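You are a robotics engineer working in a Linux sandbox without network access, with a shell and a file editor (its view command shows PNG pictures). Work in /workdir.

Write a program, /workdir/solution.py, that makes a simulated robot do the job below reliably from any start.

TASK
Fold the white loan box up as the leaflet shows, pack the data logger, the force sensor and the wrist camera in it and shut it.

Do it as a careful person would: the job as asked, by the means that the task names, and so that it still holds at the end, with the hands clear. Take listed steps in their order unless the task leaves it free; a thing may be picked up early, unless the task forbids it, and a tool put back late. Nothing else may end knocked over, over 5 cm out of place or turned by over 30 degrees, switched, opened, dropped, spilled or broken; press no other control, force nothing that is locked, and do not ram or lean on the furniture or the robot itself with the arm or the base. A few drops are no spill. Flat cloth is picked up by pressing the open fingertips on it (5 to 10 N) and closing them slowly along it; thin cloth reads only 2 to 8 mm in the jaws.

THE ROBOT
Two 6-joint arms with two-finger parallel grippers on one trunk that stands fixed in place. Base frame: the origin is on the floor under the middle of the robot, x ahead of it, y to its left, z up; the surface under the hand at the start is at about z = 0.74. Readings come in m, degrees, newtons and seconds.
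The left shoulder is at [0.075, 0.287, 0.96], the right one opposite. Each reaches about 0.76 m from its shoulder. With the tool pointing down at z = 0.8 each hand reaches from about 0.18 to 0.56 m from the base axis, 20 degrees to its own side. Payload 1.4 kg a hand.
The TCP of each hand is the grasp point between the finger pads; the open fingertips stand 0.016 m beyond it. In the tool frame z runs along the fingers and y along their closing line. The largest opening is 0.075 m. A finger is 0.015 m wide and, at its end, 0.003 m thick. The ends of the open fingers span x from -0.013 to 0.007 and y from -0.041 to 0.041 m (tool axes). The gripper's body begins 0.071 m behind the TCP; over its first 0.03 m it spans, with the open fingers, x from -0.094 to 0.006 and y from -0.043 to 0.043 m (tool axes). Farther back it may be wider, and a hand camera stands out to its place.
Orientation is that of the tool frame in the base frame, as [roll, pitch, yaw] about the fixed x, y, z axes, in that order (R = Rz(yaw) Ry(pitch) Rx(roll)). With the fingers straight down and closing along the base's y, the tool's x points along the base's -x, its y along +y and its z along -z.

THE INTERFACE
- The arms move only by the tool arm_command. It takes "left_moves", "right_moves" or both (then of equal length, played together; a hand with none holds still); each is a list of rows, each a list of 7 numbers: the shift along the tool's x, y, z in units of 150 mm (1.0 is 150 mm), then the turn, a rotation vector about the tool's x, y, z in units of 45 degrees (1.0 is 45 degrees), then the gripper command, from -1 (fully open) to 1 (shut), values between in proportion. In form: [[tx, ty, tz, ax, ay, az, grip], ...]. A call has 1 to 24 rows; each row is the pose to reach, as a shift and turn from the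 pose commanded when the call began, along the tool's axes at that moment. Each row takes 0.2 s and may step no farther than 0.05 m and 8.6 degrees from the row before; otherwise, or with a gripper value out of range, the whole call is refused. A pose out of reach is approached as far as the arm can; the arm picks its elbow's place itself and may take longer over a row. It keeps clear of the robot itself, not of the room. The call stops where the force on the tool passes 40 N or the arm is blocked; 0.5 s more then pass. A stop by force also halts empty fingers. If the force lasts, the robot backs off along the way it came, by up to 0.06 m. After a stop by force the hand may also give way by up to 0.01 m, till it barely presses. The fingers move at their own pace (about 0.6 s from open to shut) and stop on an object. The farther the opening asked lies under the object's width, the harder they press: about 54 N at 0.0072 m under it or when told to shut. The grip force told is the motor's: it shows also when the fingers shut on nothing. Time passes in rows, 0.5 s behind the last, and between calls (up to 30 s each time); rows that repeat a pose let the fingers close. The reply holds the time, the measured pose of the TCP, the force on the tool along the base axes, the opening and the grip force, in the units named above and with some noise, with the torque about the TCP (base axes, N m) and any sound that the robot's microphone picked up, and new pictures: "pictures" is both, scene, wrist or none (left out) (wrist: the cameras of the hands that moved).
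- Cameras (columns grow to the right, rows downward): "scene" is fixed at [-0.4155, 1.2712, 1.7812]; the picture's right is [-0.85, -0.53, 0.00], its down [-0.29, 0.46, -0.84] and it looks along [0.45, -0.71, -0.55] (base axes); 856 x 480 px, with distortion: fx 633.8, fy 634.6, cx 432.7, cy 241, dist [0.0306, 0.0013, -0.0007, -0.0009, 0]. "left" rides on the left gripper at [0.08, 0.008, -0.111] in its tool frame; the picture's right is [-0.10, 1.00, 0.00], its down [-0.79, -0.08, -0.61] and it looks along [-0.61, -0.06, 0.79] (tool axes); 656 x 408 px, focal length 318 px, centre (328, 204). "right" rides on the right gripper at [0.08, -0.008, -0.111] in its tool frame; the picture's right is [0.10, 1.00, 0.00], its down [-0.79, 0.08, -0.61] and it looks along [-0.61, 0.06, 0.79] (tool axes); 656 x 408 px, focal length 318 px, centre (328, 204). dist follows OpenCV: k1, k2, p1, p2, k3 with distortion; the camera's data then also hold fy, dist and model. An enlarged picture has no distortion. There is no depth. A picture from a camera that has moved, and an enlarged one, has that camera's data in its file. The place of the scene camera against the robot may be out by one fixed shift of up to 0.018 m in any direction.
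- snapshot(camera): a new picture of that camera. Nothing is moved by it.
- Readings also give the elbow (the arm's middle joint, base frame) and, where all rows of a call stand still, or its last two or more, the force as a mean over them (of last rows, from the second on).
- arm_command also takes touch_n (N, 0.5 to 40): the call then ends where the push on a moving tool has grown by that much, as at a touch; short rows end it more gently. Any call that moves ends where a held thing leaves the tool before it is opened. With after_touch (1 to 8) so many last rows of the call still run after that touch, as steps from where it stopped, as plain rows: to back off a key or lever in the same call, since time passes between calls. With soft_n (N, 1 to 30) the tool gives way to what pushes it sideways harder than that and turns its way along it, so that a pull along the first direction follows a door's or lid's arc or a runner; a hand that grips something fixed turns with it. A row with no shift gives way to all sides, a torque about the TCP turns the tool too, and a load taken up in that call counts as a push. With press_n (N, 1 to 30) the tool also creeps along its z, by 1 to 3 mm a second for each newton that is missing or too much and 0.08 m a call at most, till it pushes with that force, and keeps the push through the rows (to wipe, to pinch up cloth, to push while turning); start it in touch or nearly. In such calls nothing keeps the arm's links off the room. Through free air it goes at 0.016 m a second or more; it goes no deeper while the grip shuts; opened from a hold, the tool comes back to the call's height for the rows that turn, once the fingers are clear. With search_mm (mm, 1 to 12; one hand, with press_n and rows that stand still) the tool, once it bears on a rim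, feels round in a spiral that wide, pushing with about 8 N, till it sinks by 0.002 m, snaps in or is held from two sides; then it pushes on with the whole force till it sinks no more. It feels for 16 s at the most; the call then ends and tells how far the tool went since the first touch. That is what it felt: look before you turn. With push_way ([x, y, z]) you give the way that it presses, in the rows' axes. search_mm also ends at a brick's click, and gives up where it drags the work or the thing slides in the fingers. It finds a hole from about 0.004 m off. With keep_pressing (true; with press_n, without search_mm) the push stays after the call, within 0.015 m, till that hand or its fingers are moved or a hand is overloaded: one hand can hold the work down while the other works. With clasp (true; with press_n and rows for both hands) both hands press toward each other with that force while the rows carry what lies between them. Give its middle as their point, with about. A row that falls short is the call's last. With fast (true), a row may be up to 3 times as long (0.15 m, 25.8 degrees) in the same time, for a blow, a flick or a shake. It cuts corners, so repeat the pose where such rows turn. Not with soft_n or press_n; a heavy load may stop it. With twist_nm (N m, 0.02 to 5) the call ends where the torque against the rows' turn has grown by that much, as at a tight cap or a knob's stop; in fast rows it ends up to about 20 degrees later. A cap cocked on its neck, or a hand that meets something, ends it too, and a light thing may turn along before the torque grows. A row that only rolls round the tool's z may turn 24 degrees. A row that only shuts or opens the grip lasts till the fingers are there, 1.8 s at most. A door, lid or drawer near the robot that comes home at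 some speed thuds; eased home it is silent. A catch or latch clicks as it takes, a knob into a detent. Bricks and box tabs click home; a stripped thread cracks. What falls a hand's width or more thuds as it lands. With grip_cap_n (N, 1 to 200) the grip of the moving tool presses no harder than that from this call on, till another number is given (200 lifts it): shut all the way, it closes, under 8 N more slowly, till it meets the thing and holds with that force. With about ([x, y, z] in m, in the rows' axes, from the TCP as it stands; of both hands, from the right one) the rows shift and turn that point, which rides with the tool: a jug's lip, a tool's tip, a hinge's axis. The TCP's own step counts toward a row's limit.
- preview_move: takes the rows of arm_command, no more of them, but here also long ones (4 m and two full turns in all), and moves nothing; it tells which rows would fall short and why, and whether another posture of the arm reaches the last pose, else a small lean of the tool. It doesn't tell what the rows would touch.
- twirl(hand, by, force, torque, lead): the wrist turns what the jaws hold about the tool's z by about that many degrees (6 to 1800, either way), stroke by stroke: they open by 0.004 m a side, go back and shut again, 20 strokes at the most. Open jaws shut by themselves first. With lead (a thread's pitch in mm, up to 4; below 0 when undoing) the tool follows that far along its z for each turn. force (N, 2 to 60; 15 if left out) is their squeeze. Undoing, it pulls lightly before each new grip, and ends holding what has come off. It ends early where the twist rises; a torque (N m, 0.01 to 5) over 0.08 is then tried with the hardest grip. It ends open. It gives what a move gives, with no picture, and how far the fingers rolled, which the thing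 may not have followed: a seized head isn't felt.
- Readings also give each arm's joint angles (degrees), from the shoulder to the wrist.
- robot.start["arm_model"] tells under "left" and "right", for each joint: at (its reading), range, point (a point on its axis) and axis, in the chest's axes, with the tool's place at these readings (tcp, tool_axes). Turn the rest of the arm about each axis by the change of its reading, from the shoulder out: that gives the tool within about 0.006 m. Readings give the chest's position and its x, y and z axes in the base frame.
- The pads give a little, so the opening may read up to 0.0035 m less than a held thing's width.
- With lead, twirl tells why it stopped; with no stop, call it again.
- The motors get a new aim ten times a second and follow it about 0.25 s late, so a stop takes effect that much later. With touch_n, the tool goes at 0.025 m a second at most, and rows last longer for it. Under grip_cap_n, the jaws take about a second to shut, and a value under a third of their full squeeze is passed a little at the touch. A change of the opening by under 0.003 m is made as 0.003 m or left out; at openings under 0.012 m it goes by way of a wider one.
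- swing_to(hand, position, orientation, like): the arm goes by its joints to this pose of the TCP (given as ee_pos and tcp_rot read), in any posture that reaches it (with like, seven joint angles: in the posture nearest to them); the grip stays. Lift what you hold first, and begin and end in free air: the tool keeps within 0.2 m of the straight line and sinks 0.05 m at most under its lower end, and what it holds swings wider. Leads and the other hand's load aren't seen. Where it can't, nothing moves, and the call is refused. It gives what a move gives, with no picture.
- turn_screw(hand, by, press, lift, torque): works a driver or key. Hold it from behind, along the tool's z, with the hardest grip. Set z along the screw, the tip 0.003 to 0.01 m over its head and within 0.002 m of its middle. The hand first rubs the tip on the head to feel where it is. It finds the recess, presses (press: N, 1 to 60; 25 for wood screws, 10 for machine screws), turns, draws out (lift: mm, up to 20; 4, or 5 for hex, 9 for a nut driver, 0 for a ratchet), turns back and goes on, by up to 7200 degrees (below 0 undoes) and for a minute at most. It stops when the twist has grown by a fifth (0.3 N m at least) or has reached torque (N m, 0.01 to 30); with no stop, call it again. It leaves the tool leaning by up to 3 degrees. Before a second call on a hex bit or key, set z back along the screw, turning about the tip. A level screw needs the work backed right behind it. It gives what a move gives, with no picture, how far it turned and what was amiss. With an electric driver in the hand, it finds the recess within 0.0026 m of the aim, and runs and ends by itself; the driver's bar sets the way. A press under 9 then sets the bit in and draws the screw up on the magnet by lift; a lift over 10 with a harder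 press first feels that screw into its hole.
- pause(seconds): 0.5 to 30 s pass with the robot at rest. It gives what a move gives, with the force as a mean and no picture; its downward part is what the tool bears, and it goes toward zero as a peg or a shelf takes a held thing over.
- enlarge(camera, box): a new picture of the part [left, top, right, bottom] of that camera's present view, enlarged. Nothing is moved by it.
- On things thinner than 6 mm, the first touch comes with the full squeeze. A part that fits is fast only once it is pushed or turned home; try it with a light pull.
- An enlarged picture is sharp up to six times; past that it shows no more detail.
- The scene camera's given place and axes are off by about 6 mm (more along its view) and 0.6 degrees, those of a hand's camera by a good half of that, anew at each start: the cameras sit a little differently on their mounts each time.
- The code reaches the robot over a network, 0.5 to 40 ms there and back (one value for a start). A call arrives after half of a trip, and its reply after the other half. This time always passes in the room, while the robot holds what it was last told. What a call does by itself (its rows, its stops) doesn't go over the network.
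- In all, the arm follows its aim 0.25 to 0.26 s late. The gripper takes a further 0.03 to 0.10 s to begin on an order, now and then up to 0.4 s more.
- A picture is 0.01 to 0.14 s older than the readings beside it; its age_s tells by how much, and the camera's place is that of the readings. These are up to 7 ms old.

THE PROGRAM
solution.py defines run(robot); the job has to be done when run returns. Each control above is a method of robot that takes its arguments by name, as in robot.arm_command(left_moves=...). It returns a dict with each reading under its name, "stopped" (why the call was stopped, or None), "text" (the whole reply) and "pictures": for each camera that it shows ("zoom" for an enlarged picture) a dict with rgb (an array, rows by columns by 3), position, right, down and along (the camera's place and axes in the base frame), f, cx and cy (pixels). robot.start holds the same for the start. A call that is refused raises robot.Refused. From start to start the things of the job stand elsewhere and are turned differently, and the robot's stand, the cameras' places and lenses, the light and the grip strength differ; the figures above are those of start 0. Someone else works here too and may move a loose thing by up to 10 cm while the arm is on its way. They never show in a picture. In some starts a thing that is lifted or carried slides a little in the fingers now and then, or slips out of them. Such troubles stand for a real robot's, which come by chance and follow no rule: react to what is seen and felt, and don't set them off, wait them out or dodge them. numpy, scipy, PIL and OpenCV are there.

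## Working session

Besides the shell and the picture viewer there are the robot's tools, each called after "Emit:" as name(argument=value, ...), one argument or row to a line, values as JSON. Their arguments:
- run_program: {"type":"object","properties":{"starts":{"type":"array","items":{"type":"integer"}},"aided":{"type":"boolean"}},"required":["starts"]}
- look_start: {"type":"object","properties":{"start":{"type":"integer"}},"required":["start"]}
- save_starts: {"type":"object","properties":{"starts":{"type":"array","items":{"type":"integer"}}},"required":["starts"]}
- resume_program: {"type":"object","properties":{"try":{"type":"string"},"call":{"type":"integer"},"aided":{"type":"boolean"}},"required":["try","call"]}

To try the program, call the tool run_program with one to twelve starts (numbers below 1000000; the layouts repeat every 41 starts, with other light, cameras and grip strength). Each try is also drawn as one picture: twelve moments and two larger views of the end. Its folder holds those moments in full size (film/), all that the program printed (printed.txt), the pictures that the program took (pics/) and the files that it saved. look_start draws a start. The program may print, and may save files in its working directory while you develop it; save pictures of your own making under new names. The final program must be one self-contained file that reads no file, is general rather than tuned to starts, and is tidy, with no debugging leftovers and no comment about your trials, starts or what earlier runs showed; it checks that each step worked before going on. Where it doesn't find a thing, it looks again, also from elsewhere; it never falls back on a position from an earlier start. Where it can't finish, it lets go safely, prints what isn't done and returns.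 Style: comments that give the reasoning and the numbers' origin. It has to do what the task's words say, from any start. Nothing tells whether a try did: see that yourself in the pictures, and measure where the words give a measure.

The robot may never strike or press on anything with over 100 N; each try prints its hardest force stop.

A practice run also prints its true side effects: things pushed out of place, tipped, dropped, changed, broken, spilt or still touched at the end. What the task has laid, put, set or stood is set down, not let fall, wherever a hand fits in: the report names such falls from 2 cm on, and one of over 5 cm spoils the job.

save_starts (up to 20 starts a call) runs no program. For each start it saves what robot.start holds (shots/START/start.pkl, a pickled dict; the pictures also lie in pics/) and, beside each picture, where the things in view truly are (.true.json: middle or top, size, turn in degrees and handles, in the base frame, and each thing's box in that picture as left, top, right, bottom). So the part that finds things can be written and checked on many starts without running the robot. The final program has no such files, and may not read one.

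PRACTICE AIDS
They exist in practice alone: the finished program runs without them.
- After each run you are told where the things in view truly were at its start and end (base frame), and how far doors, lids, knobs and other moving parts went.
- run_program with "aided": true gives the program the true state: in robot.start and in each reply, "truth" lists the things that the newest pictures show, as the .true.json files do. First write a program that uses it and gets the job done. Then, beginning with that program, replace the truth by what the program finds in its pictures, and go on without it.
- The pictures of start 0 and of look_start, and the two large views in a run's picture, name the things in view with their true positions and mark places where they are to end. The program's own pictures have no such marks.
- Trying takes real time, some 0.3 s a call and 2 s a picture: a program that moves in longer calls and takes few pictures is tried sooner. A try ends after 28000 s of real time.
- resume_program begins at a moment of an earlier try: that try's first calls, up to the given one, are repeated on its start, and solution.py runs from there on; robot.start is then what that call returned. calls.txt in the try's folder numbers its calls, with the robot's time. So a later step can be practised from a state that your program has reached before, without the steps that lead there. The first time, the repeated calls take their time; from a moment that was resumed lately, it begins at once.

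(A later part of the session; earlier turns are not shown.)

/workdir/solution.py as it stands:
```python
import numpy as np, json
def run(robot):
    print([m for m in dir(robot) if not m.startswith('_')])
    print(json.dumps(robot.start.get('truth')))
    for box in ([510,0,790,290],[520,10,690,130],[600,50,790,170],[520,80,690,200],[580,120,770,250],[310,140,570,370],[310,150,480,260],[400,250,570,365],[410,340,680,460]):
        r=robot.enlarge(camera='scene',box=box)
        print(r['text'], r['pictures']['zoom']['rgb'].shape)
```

```bash
cd /workdir; ls runs runs/004_start3 runs/004_start3/*/; head -c 600 runs/004_start3/printed.txt; echo; python3 -c "
import json,pickle
for s in list(range(20,43))+[60]:
    T={}
    for c in ['scene','left','right']:
        for t in json.load(open(f'shots/{s}/pics/000_{c}.true.json'))['things']:
            T[t['name']]=t
    d=pickle.load(open(f'shots/{s}/start.pkl','rb'))
    b=T['white loan box']
    print(s,'box',b['centre'],b['yaw'],'|',*[(n[:6],T[n]['centre'][:2],T[n]['yaw']) for n in ['data logger','force sensor','wrist camera'] if n in T], [n for n in T if not n.startswith('white loan') and n not in ['data logger','force sensor','wrist camera']],d['pictures']['scene']['position'])
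"
python3 -c "
from PIL import Image
import glob
W=Image.new('RGB',(4*428,6*240))
for i,s in enumerate(list(range(20,43))+[60]):
    W.paste(Image.open(f'/workdir/shots/{s}/pics/000_scene.png').resize((428,240),Image.LANCZOS),((i%4)*428,(i//4)*240))
W.save('/tmp/m.png')
fs=sorted(glob.glob('/workdir/runs/004_start3/pics/*zoom*.png'))
print(fs)
W=Image.new('RGB',(2*856,2*480))
for i,f in enumerate(fs[1:5]):
    W.paste(Image.open(f),((i%2)*856,(i//2)*480))
W.save('/tmp/l.png')
W=Image.new('RGB',(2*856,2*480))
for i,f in enumerate(fs[5:9]):
    W.paste(Image.open(f),((i%2)*856,(i//2)*480))
W.save('/tmp/b.png')
"
```

```text
runs:
004_start3

runs/004_start3:
calls.txt
film
film.png
pics
printed.txt
solution.py

runs/004_start3/film/:
00_0s.png
01_0s.png
02_0s.png
03_0s.png
04_0s.png
05_0s.png
06_0s.png
07_0s.png
08_0s.png
09_0s.png
10_0s.png
11_0s.png

runs/004_start3/pics/:
000_left.json
000_left.png
000_right.json
000_right.png
000_scene.json
000_scene.png
001_zoom.json
001_zoom.png
002_zoom.json
002_zoom.png
003_zoom.json
003_zoom.png
004_zoom.json
004_zoom.png
005_zoom.json
005_zoom.png
006_zoom.json
006_zoom.png
007_zoom.json
007_zoom.png
008_zoom.json
008_zoom.png
009_zoom.json
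009_zoom.png
['Refused', 'start']
[{"name": "white loan box", "centre": [0.526, 0.044, 0.741], "size": [0.173, 0.163, 0.003], "yaw": 28.0, "tilt": 0, "foot_top_z": [0.74, 0.743]}, {"name": "data logger", "centre": [0.763, -0.241, 0.75], "size": [0.072, 0.044, 0.02], "yaw": -121.0, "tilt": 0, "foot_top_z": [0.74, 0.76]}, {"name": "white loan box inside", "top": [0.525, 0.045, 0.743], "size": [0.146, 0.126], "yaw": 28.0}, {"name": "force sensor", "centre": [0.64, -0.189, 0.75], "size": [0.052, 0.052, 0.02], "yaw": -62.0, "tilt": 0, "foot_top_z": [0.74, 0.76]}, {"name": "wrist camera", "centre": [0.544, -0.26
20 box [0.504, 0.068, 0.741] -4.0 | ('data l', [0.484, -0.183], 64.0) ('force ', [0.481, -0.278], -32.0) ('wrist ', [0.361, -0.249], -93.0) [] [0.2361 0.6837 1.4748]
21 box [0.385, 0.076, 0.741] -18.0 | ('data l', [0.215, -0.181], -81.0) ('force ', [0.427, -0.227], -160.0) ('wrist ', [0.301, -0.227], 15.0) [] [ 0.1532 -0.6179  1.4398]
22 box [0.382, 0.118, 0.741] -22.0 | ('data l', [0.468, -0.15], -26.0) ('force ', [0.577, -0.11], 36.0) ('wrist ', [0.368, -0.13], -119.0) [] [0.0504 0.6162 1.5303]
23 box [0.402, 0.118, 0.741] 7.0 | ('data l', [0.292, -0.13], -66.0) ('force ', [0.478, -0.267], 37.0) ('wrist ', [0.465, -0.187], -157.0) [] [0.0212 0.7478 1.8415]
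24 box [0.386, 0.074, 0.741] 7.0 | ('data l', [0.372, -0.218], 169.0) ('force ', [0.615, -0.121], -94.0) ('wrist ', [0.385, -0.136], 97.0) [] [0.0839 0.594  1.5361]
25 box [0.433, 0.086, 0.741] -6.0 | ('data l', [0.582, -0.123], -73.0) ('force ', [0.45, -0.206], 50.0) ('wrist ', [0.452, -0.338], 171.0) [] [0.0206 0.6132 1.3889]
26 box [0.433, 0.143, 0.741] -3.0 | ('data l', [0.599, -0.198], -168.0) ('force ', [0.573, -0.095], -98.0) ('wrist ', [0.354, -0.21], 171.0) [] [-0.4929  1.2326  1.7284]
27 box [0.489, 0.203, 0.741] 17.0 | ('data l', [0.568, -0.051], 113.0) ('force ', [0.378, -0.046], 35.0) ('wrist ', [0.681, -0.068], 4.0) [] [0.2991 0.8538 1.382 ]
28 box [0.519, 0.081, 0.741] 6.0 | ('data l', [0.543, -0.216], -112.0) ('force ', [0.746, -0.304], 38.0) ('wrist ', [0.467, -0.217], -79.0) [] [-0.038   0.7419  1.7849]
29 box [0.411, 0.115, 0.741] -14.0 | ('data l', [0.288, -0.161], 80.0) ('force ', [0.379, -0.184], 4.0) ('wrist ', [0.491, -0.223], -62.0) [] [-0.1488 -0.2514  1.5498]
30 box [0.411, 0.214, 0.741] 22.0 | ('data l', [0.627, -0.164], 148.0) ('force ', [0.533, -0.114], -113.0) ('wrist ', [0.426, -0.144], -116.0) [] [ 0.2338 -0.5171  1.7211]
31 box [0.318, 0.216, 0.741] 37.0 | ('data l', [0.331, -0.122], 168.0) ('force ', [0.238, -0.11], -5.0) ('wrist ', [0.442, -0.069], 143.0) ['leaflet'] [0.2477 0.8948 1.3715]
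32 box [0.39, 0.34, 0.741] -1.0 | ('data l', [0.263, 0.114], -152.0) ('force ', [0.392, 0.062], -159.0) ('wrist ', [0.286, 0.008], 19.0) [] [0.0089 0.9569 1.4206]
33 box [0.3, 0.04, 0.741] 2.0 | ('data l', [0.534, -0.251], 100.0) ('force ', [0.429, -0.241], -153.0) ('wrist ', [0.329, -0.229], -15.0) [] [0.0833 0.6348 1.4389]
34 box [0.378, 0.063, 0.741] 7.0 | ('data l', [0.459, -0.249], 129.0) ('force ', [0.331, -0.225], 71.0) ('wrist ', [0.237, -0.079], 23.0) [] [-0.2135  0.9039  1.6552]
35 box [0.366, 0.118, 0.741] 22.0 | ('data l', [0.526, -0.301], 16.0) ('force ', [0.364, -0.276], 100.0) ('wrist ', [0.256, -0.261], 109.0) [] [0.034  0.8638 1.8049]
36 box [0.417, 0.155, 0.741] -10.0 | ('data l', [0.532, -0.22], -4.0) ('force ', [0.535, -0.119], 171.0) ('wrist ', [0.375, -0.161], 135.0) [] [0.2144 1.0014 1.6959]
37 box [0.424, 0.14, 0.741] 4.0 | ('data l', [0.428, -0.308], 136.0) ('force ', [0.465, -0.139], 46.0) ('wrist ', [0.592, -0.166], -69.0) [] [0.0738 0.9582 2.2333]
38 box [0.295, 0.141, 0.741] 7.0 | ('data l', [0.421, -0.122], -44.0) ('force ', [0.406, -0.245], 41.0) ('wrist ', [0.328, -0.134], 58.0) ['leaflet'] [0.0115 0.6972 1.4512]
39 box [0.433, -0.009, 0.741] 18.0 | ('data l', [0.31, -0.236], -68.0) ('force ', [0.537, -0.2], -84.0) ('wrist ', [0.451, -0.336], 180.0) [] [0.0133 0.61   1.3099]
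40 box [0.299, 0.063, 0.741] 8.0 | ('data l', [0.494, -0.115], -139.0) ('force ', [0.294, -0.154], 39.0) ('wrist ', [0.423, -0.246], -156.0) [] [0.2005 0.7128 1.4782]
41 box [0.365, 0.086, 0.741] -8.0 | ('data l', [0.431, -0.354], 45.0) ('force ', [0.475, -0.188], -117.0) ('wrist ', [0.233, -0.109], 72.0) [] [-0.3113  0.9607  1.5383]
42 box [0.384, 0.042, 0.741] 10.0 | ('data l', [0.271, -0.183], -36.0) ('force ', [0.234, -0.091], 24.0) ('wrist ', [0.461, -0.238], 112.0) [] [0.1904 0.7049 1.3876]
60 box [0.392, 0.133, 0.741] 162.0 | ('data l', [0.295, -0.381], 129.0) ('force ', [0.412, -0.36], 136.0) ('wrist ', [0.245, -0.225], 30.0) [] [0.2667 0.6034 1.5423]
['/workdir/runs/004_start3/pics/001_zoom.png', '/workdir/runs/004_start3/pics/002_zoom.png', '/workdir/runs/004_start3/pics/003_zoom.png', '/workdir/runs/004_start3/pics/004_zoom.png', '/workdir/runs/004_start3/pics/005_zoom.png', '/workdir/runs/004_start3/pics/006_zoom.png', '/workdir/runs/004_start3/pics/007_zoom.png', '/workdir/runs/004_start3/pics/008_zoom.png', '/workdir/runs/004_start3/pics/009_zoom.png']
```

View /tmp/m.png

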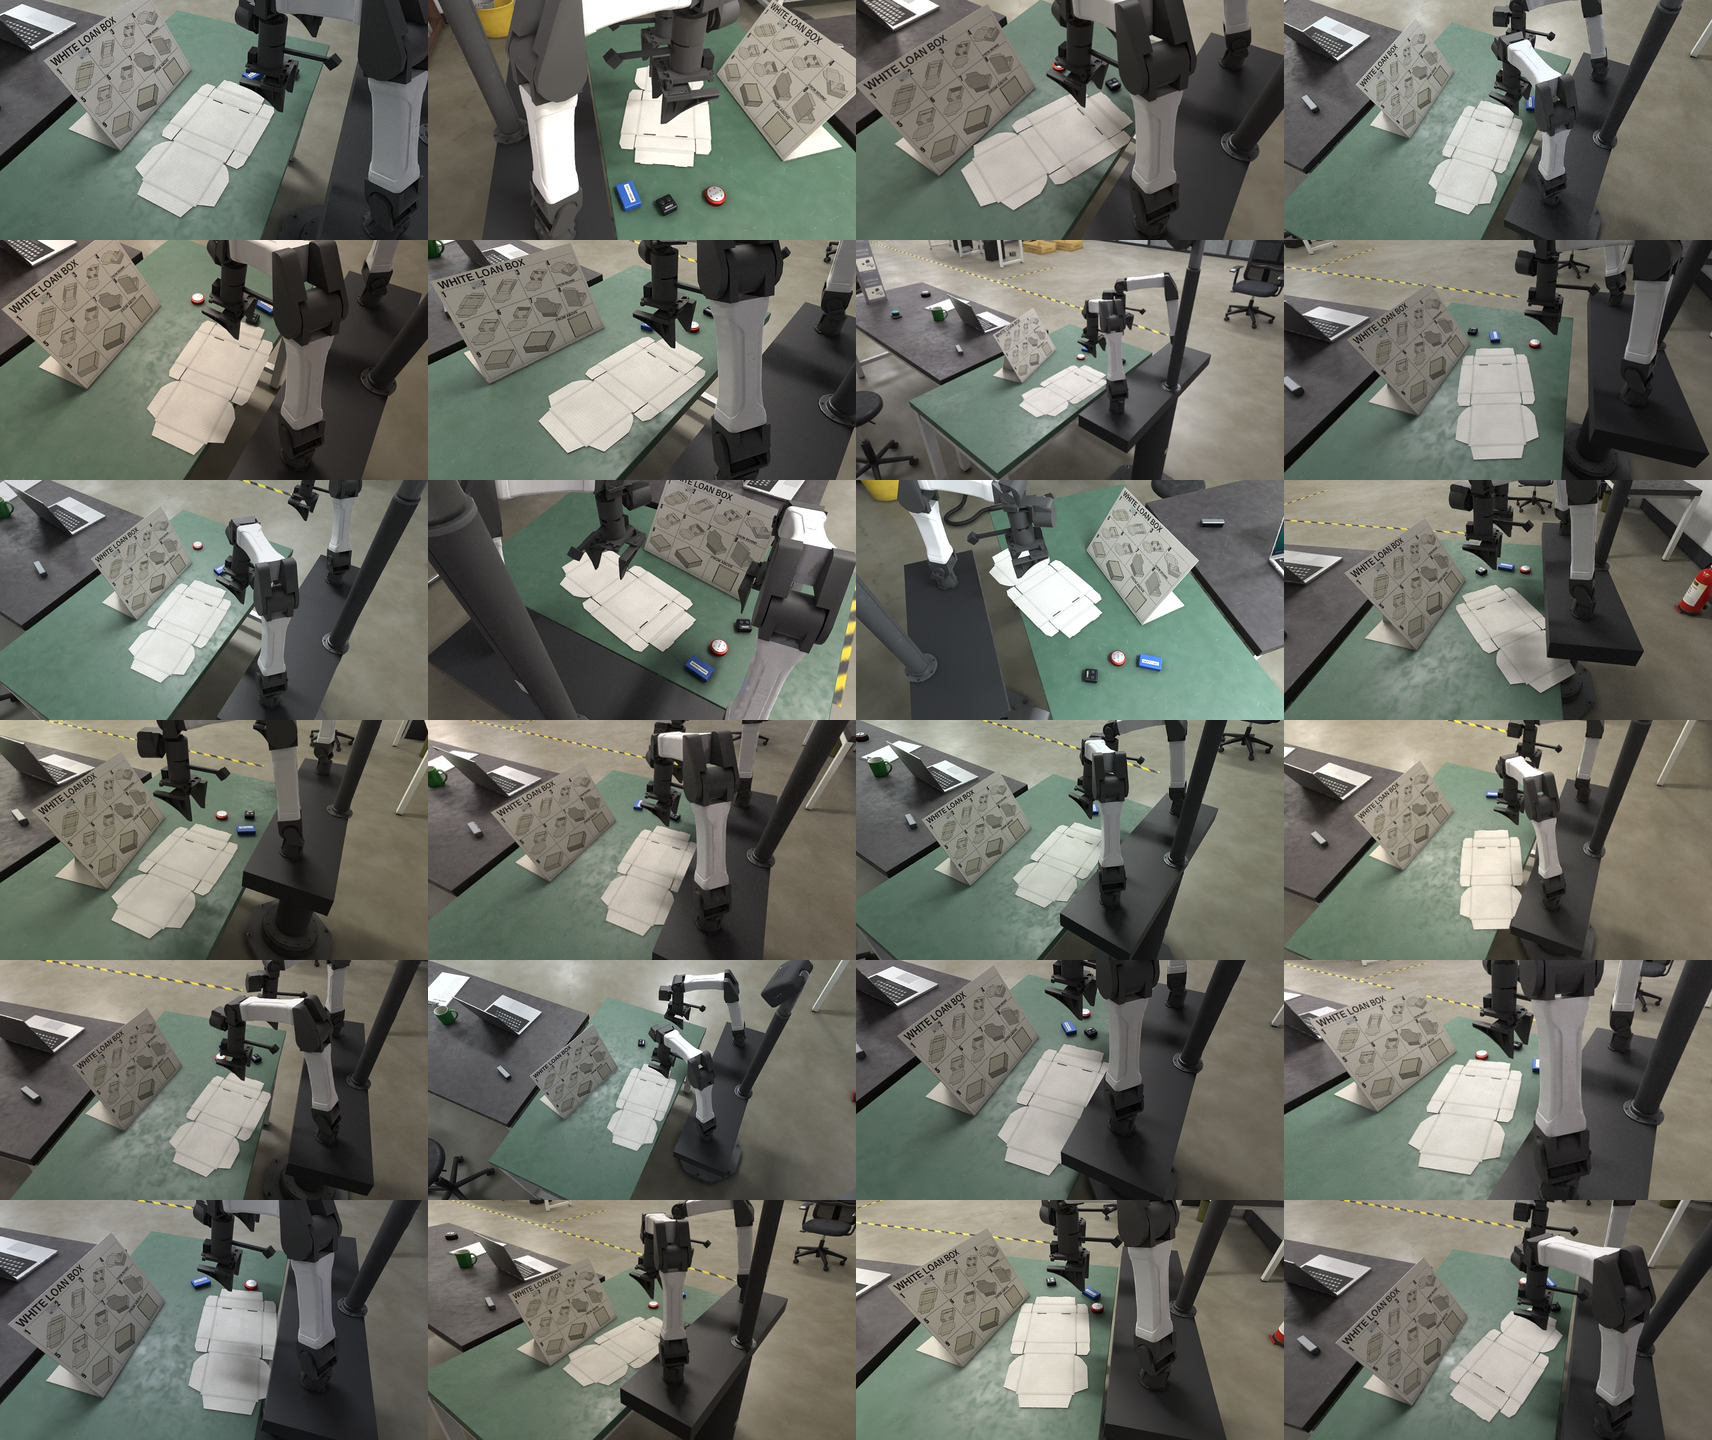

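View /tmp/l.png

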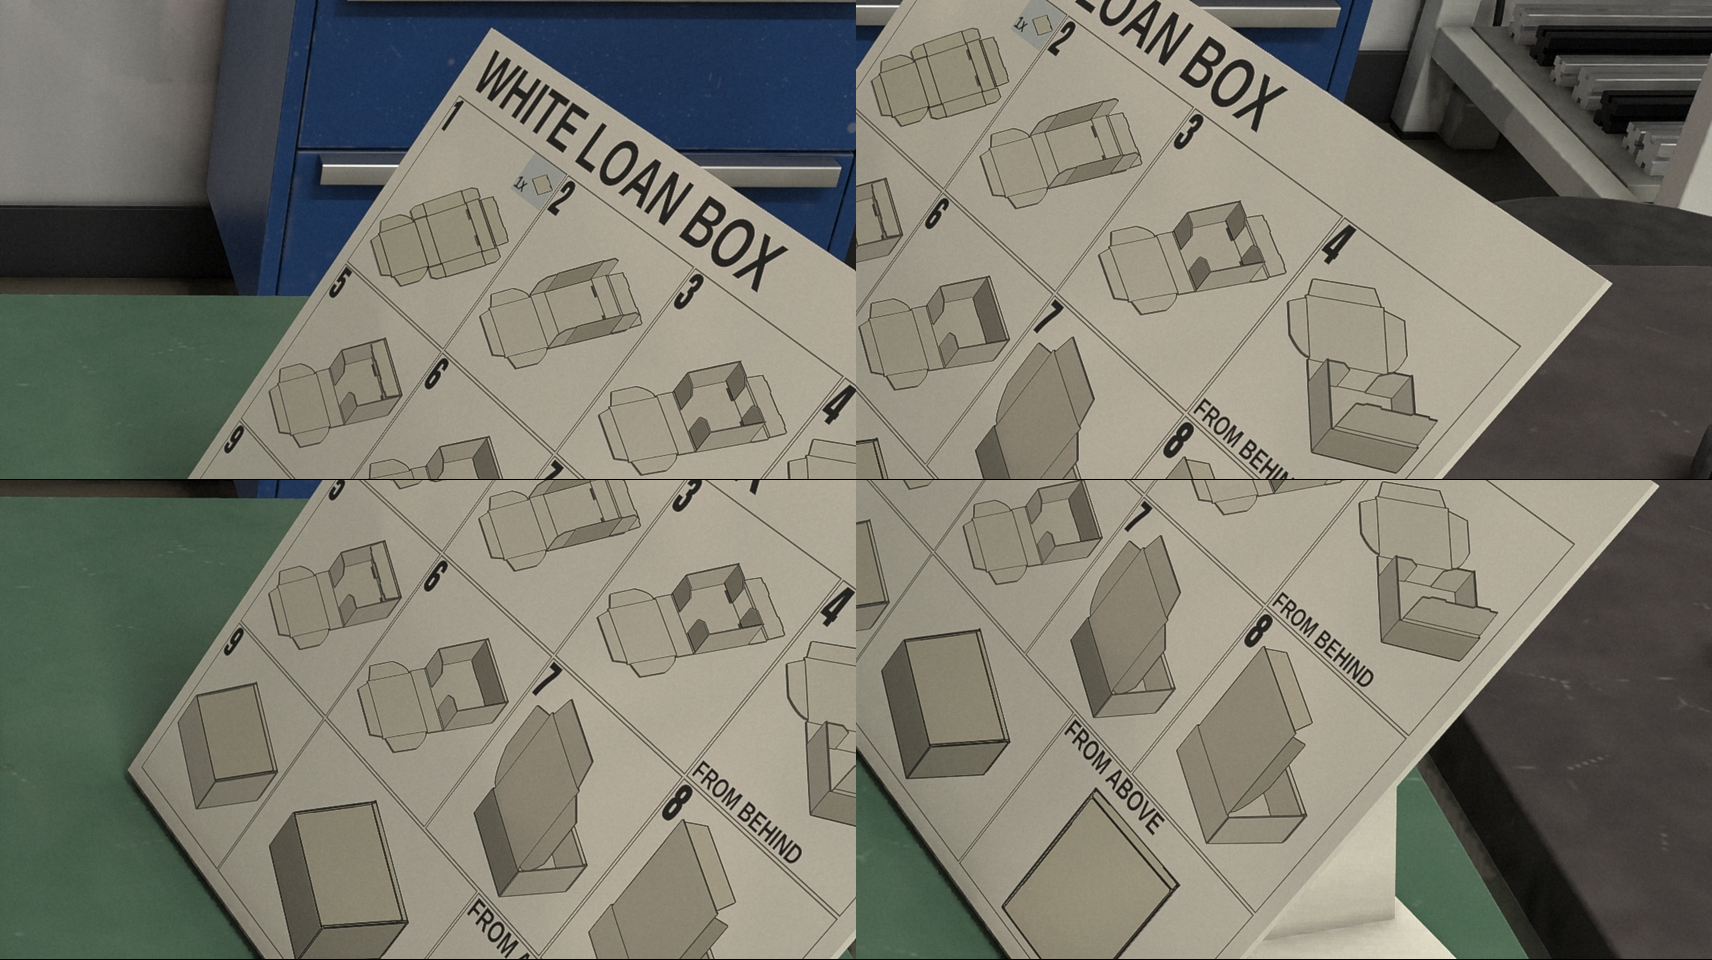

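View /tmp/b.png

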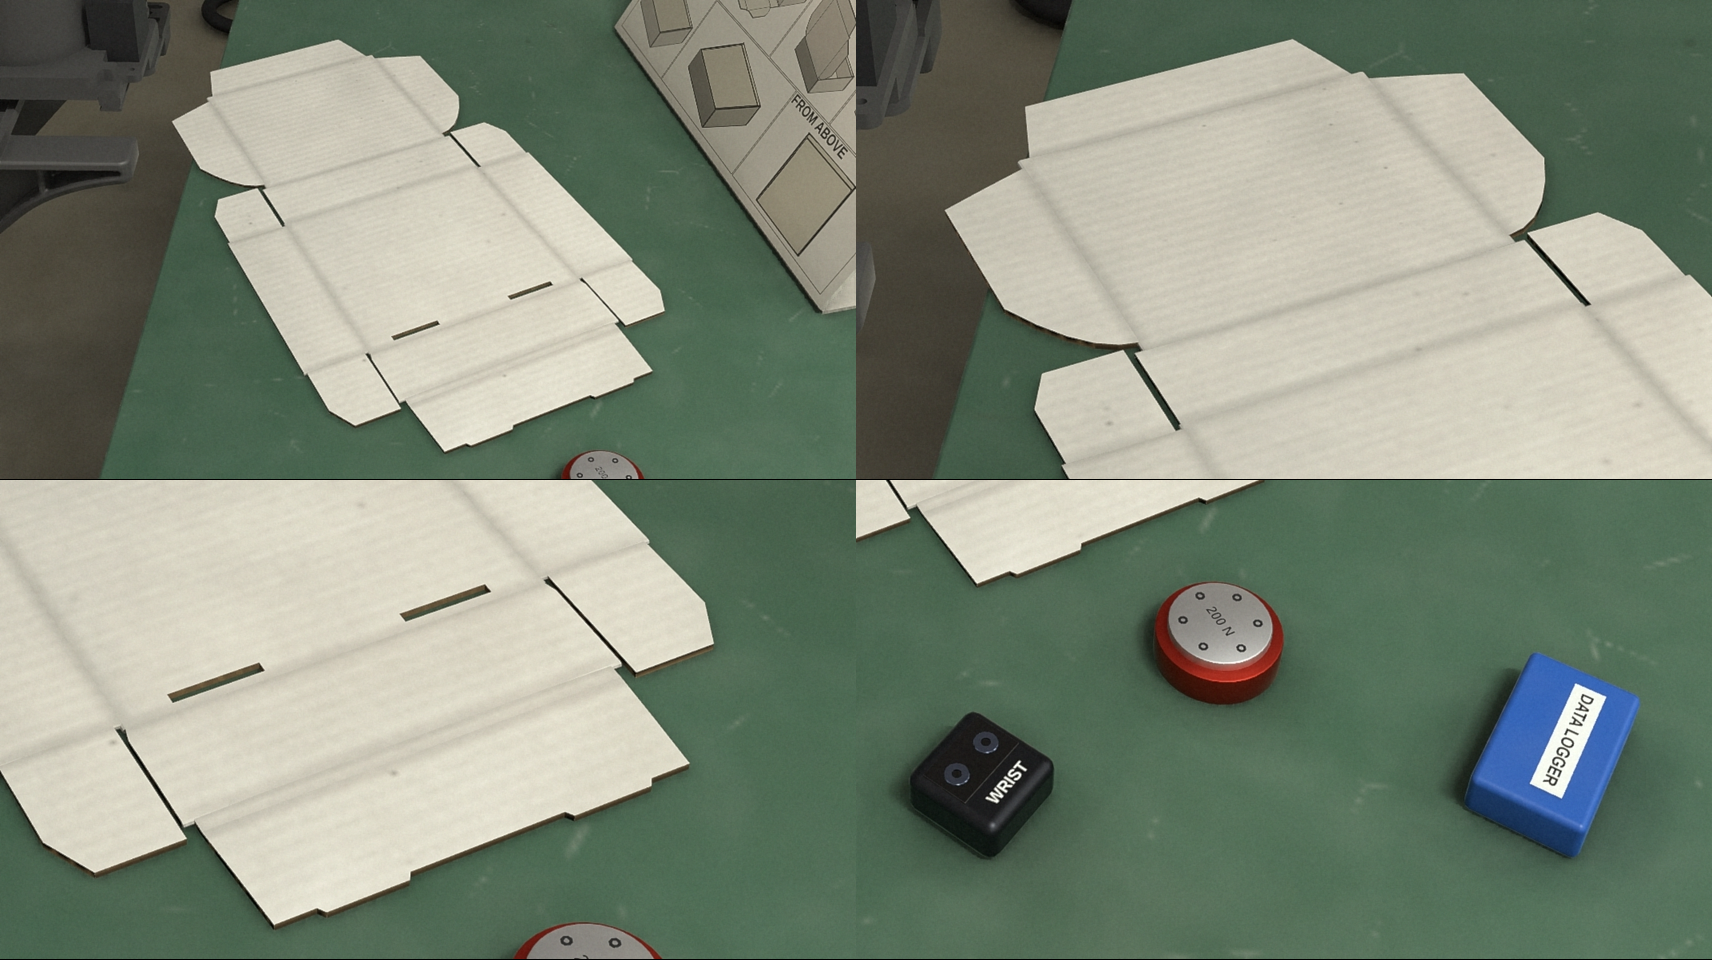

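```bash
mkdir -p /workdir/dev; cd /workdir; cat > dev/base0.py <<'E'
import numpy as np, json, pickle, time
from scipy.spatial.transform import Rotation as Rot
DOWN=np.diag([-1.,1.,-1.])
def rv(v): return Rot.from_rotvec(np.asarray(v,float)).as_matrix()
def rx(a): return rv([np.radians(a),0,0])
def ry(a): return rv([0,np.radians(a),0])
def rz(a): return rv([0,0,np.radians(a)])
def logR(R): return Rot.from_matrix(R).as_rotvec()
def rpy(a): return Rot.from_euler('xyz',a,degrees=True).as_matrix()
np.set_printoptions(precision=4,suppress=True,linewidth=200)
LOG=[]
class Bot:
    def __init__(s,robot):
        s.r=robot; s.last=robot.start
        s.cmd={h:s.read(h) for h in('left','right')}
        s.grip={h:1-2*min(s.last[h+'_opening']/0.075,1) for h in s.cmd}
        LOG.append(('start',dict(robot.start),None))
    def read(s,h): return np.array(s.last[h+'_ee_pos']),rpy(s.last[h+'_tcp_rot'])
    def move(s,goals,step=0.03,turn=8.,hold=0,tag='',**kw):
        n=1
        for h,(p,R,g) in goals.items():
            p0,R0=s.cmd[h]
            n=max(n,int(np.ceil(np.linalg.norm(np.array(p)-p0)/step)),int(np.ceil(np.degrees(np.linalg.norm(logR(R0.T@R)))/turn)))
        paths={}
        for h,(p,R,g) in goals.items():
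            p0,R0=s.cmd[h]; w=logR(R0.T@R)
            if g is None: g=s.grip[h]
            paths[h]=[(p0+(np.array(p)-p0)*min(k/n,1),R0@rv(w*min(k/n,1)),g) for k in range(1,n+1+hold)]
        return s.play(paths,tag=tag,**kw)
    def play(s,paths,tag='',**kw):
        n=len(next(iter(paths.values())))
        pics=kw.pop('pictures',None)
        for i in range(0,n,24):
            a={}
            for h,P in paths.items():
                p0,R0=s.cmd[h]
                a[h+'_moves']=[[float(x) for x in (*(R0.T@(p-p0)/0.15),*(np.degrees(logR(R0.T@R))/45),g)] for p,R,g in P[i:i+24]]
            if pics and i+24>=n: a['pictures']=pics
            s.last=s.r.arm_command(**a,**kw)
            for h,P in paths.items():
                p,R,g=P[i:i+24][-1]; s.cmd[h]=(p,R); s.grip[h]=g
            LOG.append((tag,dict(s.last),dict(s.cmd)))
            if s.last['stopped']:
                print('STOP',tag,s.last['stopped'])
                for h in paths: s.cmd[h]=s.read(h)
                break
        return s.last
    def show(s,h,tag=''):
        p,R=s.read(h);pc,Rc=s.cmd[h]
        print(tag,h[0],'t%.1f'%s.last['clock'],'p',p,'err',np.round((p-pc)*1000,1),np.round(np.degrees(logR(R@Rc.T)),1),'F',s.last[h+'_contact_force'],'o',s.last[h+'_opening'])
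    def zoom(s,P,half,tag=''):
        c=s.r.start['pictures']['scene']; d=np.array(P)-c['position']; z=d@c['along']
        u=c['cx']+c['f']*(d@c['right'])/z; v=c['cy']+c['f']*(d@c['down'])/z; w=c['f']*half/z
        r=s.r.enlarge(camera='scene',box=[int(max(u-w*1.78,0)),int(max(v-w,0)),int(min(u+w*1.78,856)),int(min(v+w,480))])
        LOG.append((tag,dict(r),dict(s.cmd))); return r
def save():
    for t,r,c in LOG:
        r['pictures']={k:{a:b for a,b in v.items() if a!='rgb'} for k,v in r.get('pictures',{}).items()}
    pickle.dump(LOG,open('log.pkl','wb'))
E
cat > dev/e1.py <<'E'
def run(robot):
    b=Bot(robot)
    t=time.time()
    r=b.move({'right':([0.40,-0.12,0.86],DOWN,-1),'left':([0.35,0.25,0.98],DOWN,-1)})
    print(r['text']); print([k for k in r]); print(len(r.get('truth',[])), time.time()-t)
    b.show('right');b.show('left')
    r=robot.pause(seconds=1); b.last=r; b.show('right'); print(len(r.get('truth',[])))
    print(robot.preview_move(right_moves=[[0,0,0.1,0,0,0,-1]]))
    print(robot.preview_move(right_moves=[[-3,0,0.1,0,0,0,-1]])['text'])
    for yaw,g in ((14,-1),(104,-1),(-76,-1),(-76,1)):
        b.move({'right':([0.40,-0.12,0.86],rz(yaw)@DOWN,g)},hold=3,pictures='wrist'); b.show('right')
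        r=b.zoom([0.40,-0.12,0.93],0.11)
    print([k for k in r])
    # fingers square to the camera's line of sight
    for yaw,g in ((-90,1),(-90,-1),(0,-1),(90,-1)):
        b.move({'right':([0.40,-0.12,0.86],rz(14)@rx(-38)@rz(yaw)@DOWN,g)},hold=3); b.show('right'); print(b.last['right_joint angles'])
        r=b.zoom([0.39,-0.08,0.91],0.10)
    print(time.time()-t)
    save()
E
cat dev/base0.py dev/e1.py > solution.py; python3 -c "import mujoco" ; which gcc g++ cc
```

```text
which: no gcc in (/usr/local/sbin:/usr/local/bin:/usr/sbin:/usr/bin:/sbin:/bin)
which: no g++ in (/usr/local/sbin:/usr/local/bin:/usr/sbin:/usr/bin:/sbin:/bin)
which: no cc in (/usr/local/sbin:/usr/local/bin:/usr/sbin:/usr/bin:/sbin:/bin)
```

Emit:
run_program(
  starts=[3],
  aided=true,
)

```text
start 3: the program ran to its end; ended at 28 s after 21 calls; force stops 0; side effects: none; picture: runs/005_start3/film.png
truly, at the start (base frame, m): white loan box middle [0.526, 0.044, 0.741], turned 28.0 degrees; data logger middle [0.763, -0.241, 0.75], turned -121.0 degrees; white loan box inside top [0.525, 0.045, 0.743], turned 28.0 degrees; force sensor middle [0.64, -0.189, 0.75], turned -62.0 degrees; wrist camera middle [0.544, -0.261, 0.75], turned 53.0 degrees; white loan box left back ear middle [0.378, 0.085, 0.741], turned to 0.0 degrees (shut 90.0, open 0.0); white loan box left side middle [0.428, -0.009, 0.741], turned to 0.0 degrees (shut 90.0, open 0.0); white loan box left lid wing middle [0.338, 0.182, 0.741], turned to 0.0 degrees (shut 90.0, open 0.0); white loan box back wall middle [0.476, 0.137, 0.741], turned to -0.0 degrees (shut 90.0, open 0.0); white loan box left front ear middle [0.478, -0.103, 0.741], turned to -0.0 degrees (shut 90.0, open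 0.0); white loan box lid middle [0.428, 0.227, 0.741], turned to 0.0 degrees (shut 90.0, open 0.0); white loan box lid flap middle [0.383, 0.312, 0.741], turned to 0.0 degrees (shut 90.0, open 0.0); white loan box front wall middle [0.576, -0.05, 0.741], turned to -0.0 degrees (shut 90.0, open 0.0); white loan box wall top middle [0.589, -0.075, 0.741], turned to -0.0 degrees (shut 90.0, open 0.0); white loan box right back ear middle [0.574, 0.189, 0.741], turned to 0.0 degrees (shut 90.0, open 0.0); white loan box right lid wing middle [0.516, 0.277, 0.741], turned to 0.0 degrees (shut 90.0, open 0.0)
truly, at the end (base frame, m): white loan box middle [0.526, 0.044, 0.741], turned 28.0 degrees; data logger middle [0.763, -0.241, 0.75], turned -121.0 degrees; white loan box inside top [0.525, 0.045, 0.743], turned 28.0 degrees; force sensor middle [0.64, -0.189, 0.75], turned -62.0 degrees; wrist camera middle [0.544, -0.261, 0.75], turned 53.0 degrees; white loan box left front ear middle [0.478, -0.103, 0.741], turned to -0.0 degrees (shut 90.0, open 0.0); white loan box left side middle [0.428, -0.009, 0.741], turned to 0.0 degrees (shut 90.0, open 0.0); white loan box front wall middle [0.576, -0.05, 0.741], turned to -0.0 degrees (shut 90.0, open 0.0); white loan box wall top middle [0.589, -0.075, 0.741], turned to -0.0 degrees (shut 90.0, open 0.0); white loan box inner wall middle [0.602, -0.099, 0.741], turned to 0.0 degrees (shut 90.0, open 0.0); white loan box left back ear middle [0.378, 0.085, 0.741], turned to 0.0 degrees (shut 90.0, open 0.0); white loan box lid flap middle [0.383, 0.312, 0.741], turned to 0.0 degrees (shut 90.0, open 0.0); white loan box left lid wing middle [0.338, 0.182, 0.741], turned to 0.0 degrees (shut 90.0, open 0.0); white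 loan box lid middle [0.428, 0.227, 0.741], turned to 0.0 degrees (shut 90.0, open 0.0); white loan box right lid wing middle [0.516, 0.277, 0.741], turned to 0.0 degrees (shut 90.0, open 0.0); white loan box back wall middle [0.476, 0.137, 0.741], turned to -0.0 degrees (shut 90.0, open 0.0)
truly, parts that move: white loan box left back ear turns from 90 (shut) to 0 (open) degrees: 0 at the start, 0 to 0 on the way, 0 at the end; white loan box left side turns from 90 (shut) to 0 (open) degrees: 0 at the start, 0 to 0 on the way, 0 at the end; white loan box left lid wing turns from 90 (shut) to 0 (open) degrees: 0 at the start, 0 to 0 on the way, 0 at the end; white loan box back wall turns from 90 (shut) to 0 (open) degrees: -0 at the start, -0 to -0 on the way, -0 at the end; white loan box left front ear turns from 90 (shut) to 0 (open) degrees: -0 at the start, -0 to -0 on the way, -0 at the end; white loan box lid turns from 90 (shut) to 0 (open) degrees: 0 at the start, 0 to 0 on the way, 0 at the end; white loan box lid flap turns from 90 (shut) to 0 (open) degrees: 0 at the start, 0 to 0 on the way, 0 at the end; white loan box front wall turns from 90 (shut) to 0 (open) degrees: -0 at the start, -0 to -0 on the way, -0 at the end
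tre': [0.383, 0.312, 0.741], 'handles': [[0.377, 0.323, 0.741]], 'moves': 'turns', 'axis': [0.88, 0.47, 0.0], 'pivot': [0.392, 0.294, 0.741], 'now': 0.0, 'shut_open': [90.0, 0.0]}, {'name': 'white loan box left lid wing', 'centre': [0.338, 0.182, 0.741], 'handles': [[0.32, 0.185, 0.741]], 'moves': 'turns', 'axis': [-0.47, 0.88, 0.0], 'pivot': [0.356, 0.188, 0.741], 'now': 0.0, 'shut_open': [90.0, 0.0]}, {'name': 'white loan box left back ear', 'centre': [0.378, 0.085, 0.741], 'handles': [[0.377, 0.108, 0.741]], 'moves': 'turns', 'axis': [0.88, 0.47, 0.0], 'pivot': [0.39, 0.06, 0.741], 'now': 0.0, 'shut_open': [90.0, 0.0]}, {'name': 'white loan box lid', 'centre': [0.428, 0.227, 0.741], 'moves': 'turns', 'axis': [0.88, 0.47, 0.0], 'pivot': [0.464, 0.159, 0.741], 'now': 0.0, 'shut_open': [90.0, 0.0]}, {'name': 'white loan box right lid wing', 'centre': [0.516, 0.277, 0.741], 'handles': [[0.523, 0.293, 0.741]], 'moves': 'turns', 'axis': [0.47, -0.88, 0.0], 'pivot': [0.5, 0.265, 0.741], 'now': 0.0, 'shut_open': [90.0, 0.0]}, {'name': 'white loan box back wall', 'centre': [0.476, 0.137, 0.741], 'moves': 'turns', 'axis': [0.88, 0.47, 0.0], 'pivot': [0.487, 0.116, 0.741], 'now': -0.0, 'shut_open': [90.0, 0.0]}], 'pictures': {}}
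right hand would fall short: row 1 (row 1: joint 4 at its end (1 is at the shoulder); short by 0.348 m and 0.0 degrees; no clear posture reaches the last pose from here)
 r t5.3 p [ 0.3977 -0.1208  0.865 ] err [-2.3 -0.8  5. ] [ 0.8 -0.1 -0.8] F [-1.5, -1.4, -0.5] o 0.075
 r t8.9 p [ 0.3984 -0.1205  0.8528] err [-1.6 -0.5 -7.2] [-0.4  1.5 -0.9] F [2.7, 1.5, -0.2] o 0.075
 r t15.2 p [ 0.3983 -0.1176  0.8536] err [-1.7  2.4 -6.4] [-0.2  1.5  0.9] F [3.2, 1.4, 0.7] o 0.075
 r t17.0 p [ 0.3981 -0.1178  0.8538] err [-1.9  2.2 -6.2] [-0.1  1.3  0.6] F [1.8, 0.7, -0.5] o 0.0
['stopped', 'text', '2.68 times; it has an f, cx and cy of its own', 'truth', 'pictures']
 r t19.1 p [ 0.3983 -0.1197  0.863 ] err [-1.7  0.3  3. ] [1.3 0.3 0.6] F [-3.1, -2.1, 0.7] o 0.0
[36.9, 37.9, 0.0, 83.0, 74.9, 123.5, 117.2]
 r t20.9 p [ 0.3985 -0.1198  0.8631] err [-1.5  0.2  3.1] [1.3 0.3 0.6] F [-2.4, -2.2, 0.4] o 0.075
[36.9, 37.9, 0.0, 82.9, 74.9, 123.6, 117.2]
 r t24.5 p [ 0.4008 -0.1193  0.8647] err [0.8 0.7 4.7] [ 1.1 -1.1 -0.7] F [-2.1, -3.2, 0.5] o 0.075
[38.9, 53.8, 0.0, 60.8, 82.5, 123.6, 31.2]
 r t28.1 p [ 0.3997 -0.1238  0.8532] err [-0.3 -3.8 -6.8] [-1.8  0.5 -0.3] F [1.7, 2.3, -0.6] o 0.075
[45.4, 54.4, 0.0, 70.9, 78.8, 122.4, -51.5]
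19.265220403671265
```

```bash
cd /workdir; cut -c1-420 runs/005_start3/printed.txt | head -30; head -c 1200 runs/005_start3/calls.txt; ls runs/005_start3 runs/005_start3/pics | tr '\n' ' '
cat > dev/mont.py <<'E'
import sys
from PIL import Image, ImageDraw
# usage: mont.py cols width files...
cols=int(sys.argv[1]); w=int(sys.argv[2]); fs=sys.argv[3:]
ims=[Image.open(f).convert('RGB') for f in fs]
h=int(w*0.6)
W=Image.new('RGB',(cols*w,h*((len(fs)+cols-1)//cols)))
for i,(f,im) in enumerate(zip(fs,ims)):
    k=min(w/im.width,h/im.height); im=im.resize((int(im.width*k),int(im.height*k)),Image.LANCZOS)
    d=ImageDraw.Draw(im); t=f.split('/')[-1][:-4]; d.rectangle([0,0,6*len(t)+4,12],fill='black'); d.text((2,0),t,fill='yellow')
    W.paste(im,((i%cols)*w,(i//cols)*h))
W.save('/tmp/m.png')
E
python3 dev/mont.py 3 640 runs/005_start3/pics/*zoom.png $(ls runs/005_start3/pics/*right.png | tail -1)
```

```text
clock: 2.2
left_ee_pos: [0.3481, 0.252, 0.9782]
left_tcp_rot: [179.4, 0.4, -178.4]
left_contact_force: [-1.6, -0.5, -1.8]
left_ft_torque: [-0.05, -0.07, 0.02]
left_opening: 0.075
left_grip_force: 0.1
left_joint angles: [8.4, 13.6, 0.0, 89.7, 76.5, 90.7, 10.0]
left_elbow: [0.1411, 0.2879, 1.2172]
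right_ee_pos: [0.3929, -0.123, 0.8635]
right_tcp_rot: [179.5, -0.9, -179.1]
right_contact_force: [-2.0, -1.9, -0.6]
right_ft_torque: [0.02, 0.03, 0.04]
right_opening: 0.075
right_grip_force: 0.0
right_joint angles: [24.9, 36.4, 0.0, 83.3, 61.0, 89.2, 24.0]
right_elbow: [0.2199, -0.226, 1.172]
left joints allow a turn about the tool's z of: [130.0, -110.0]
right joints allow a turn about the tool's z of: [90.0, -150.0]
chest position: [0.0001, -0.0002, 0.9602]
chest axes: [[1.0, 0.0, 0.0], [0.0, 1.0, 0.0], [0.0, 0.0, 1.0]]
['stopped', 'text', 'clock', 'left_ee_pos', 'left_tcp_rot', 'left_contact_force', 'left_ft_torque', 'left_opening', 'left_grip_force', 'left_joint angles', 'left_elbow', 'right_ee_pos', 'right_tcp_rot', 'right_contact_force', 'right_ft_torque', 'right_opening', 'right_grip_force', 'right_joint angles', 'right_elbow', "left joints allow a turn about the tool's z of", "right joints allow a turn about the tool's z of", 
16 1.0629456043243408
 r t2.2 p [ 0.3929 -0.123   0.8635] err [-7.1 -3.   3.5] [0.5 0.9 0.9] F [-2.0, -1.9, -0.6] o 0.075
 l t2.2 p [0.3481 0.252  0.9782] err [-1.9  2.  -1.8] [ 0.6 -0.4  1.6] F [-1.6, -0.5, -1.8] o 0.075
 r t3.7 p [ 0.394  -0.1224  0.8638] err [-6.  -2.4  3.8] [0.4 0.7 0.5] F [-2.5, -1.6, -0.3] o 0.075
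16
{'stopped': None, 'text': 'every row is in reach', 'every row is in reach': '', 'truth': [{'name': 'white loan box', 'centre': [0.526, 0.044, 0.741], 'size': [0.173, 0.163, 0.003], 'yaw': 28.0, 'tilt': 0, 'foot_top_z': [0.74, 0.743]}, {'name': 'data logger', 'centre': [0.763, -0.241, 0.75], 'size': [0.072, 0.044, 0.02], 'yaw': -121.0, 'tilt': 0, 'foot_top_z': [0.74, 0.76]}, {'name': 'white loan box inside', 'top': [0
right hand would fall short: row 1 (row 1: joint 4 at its end (1 is at the shoulder); short by 0.348 m and 0.0 degrees; no clear posture reaches the last pose from here)
 r t5.3 p [ 0.3977 -0.1208  0.865 ] err [-2.3 -0.8  5. ] [ 0.8 -0.1 -0.8] F [-1.5, -1.4, -0.5] o 0.075
1 2.2 s arm_command
2 3.7 s pause
3 3.7 s preview_move
4 3.7 s preview_move
5 5.3 s arm_command
6 5.3 s enlarge
7 8.9 s arm_command
8 8.9 s enlarge
9 14.2 s arm_command
10 15.2 s arm_command
11 15.2 s enlarge
12 17.0 s arm_command
13 17.0 s enlarge
14 19.1 s arm_command
15 19.2 s enlarge
16 20.9 s arm_command
17 20.9 s enlarge
18 24.5 s arm_command
19 24.5 s enlarge
20 28.1 s arm_command
21 28.1 s enlarge
runs/005_start3: calls.txt film film.png log.pkl pics printed.txt solution.py  runs/005_start3/pics: 000_left.json 000_left.png 000_right.json 000_right.png 000_scene.json 000_scene.png 005_right.json 005_right.png 007_zoom.json 007_zoom.png 008_right.json 008_right.png 009_zoom.json 009_zoom.png 012_right.json 012_right.png 013_zoom.json 013_zoom.png 014_right.json 014_right.png 015_zoom.json 015_zoom.png 017_zoom.json 017_zoom.png 020_zoom.json 020_zoom.png 022_zoom.json 022_zoom.png 025_zoom.json 025_zoom.png 
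```

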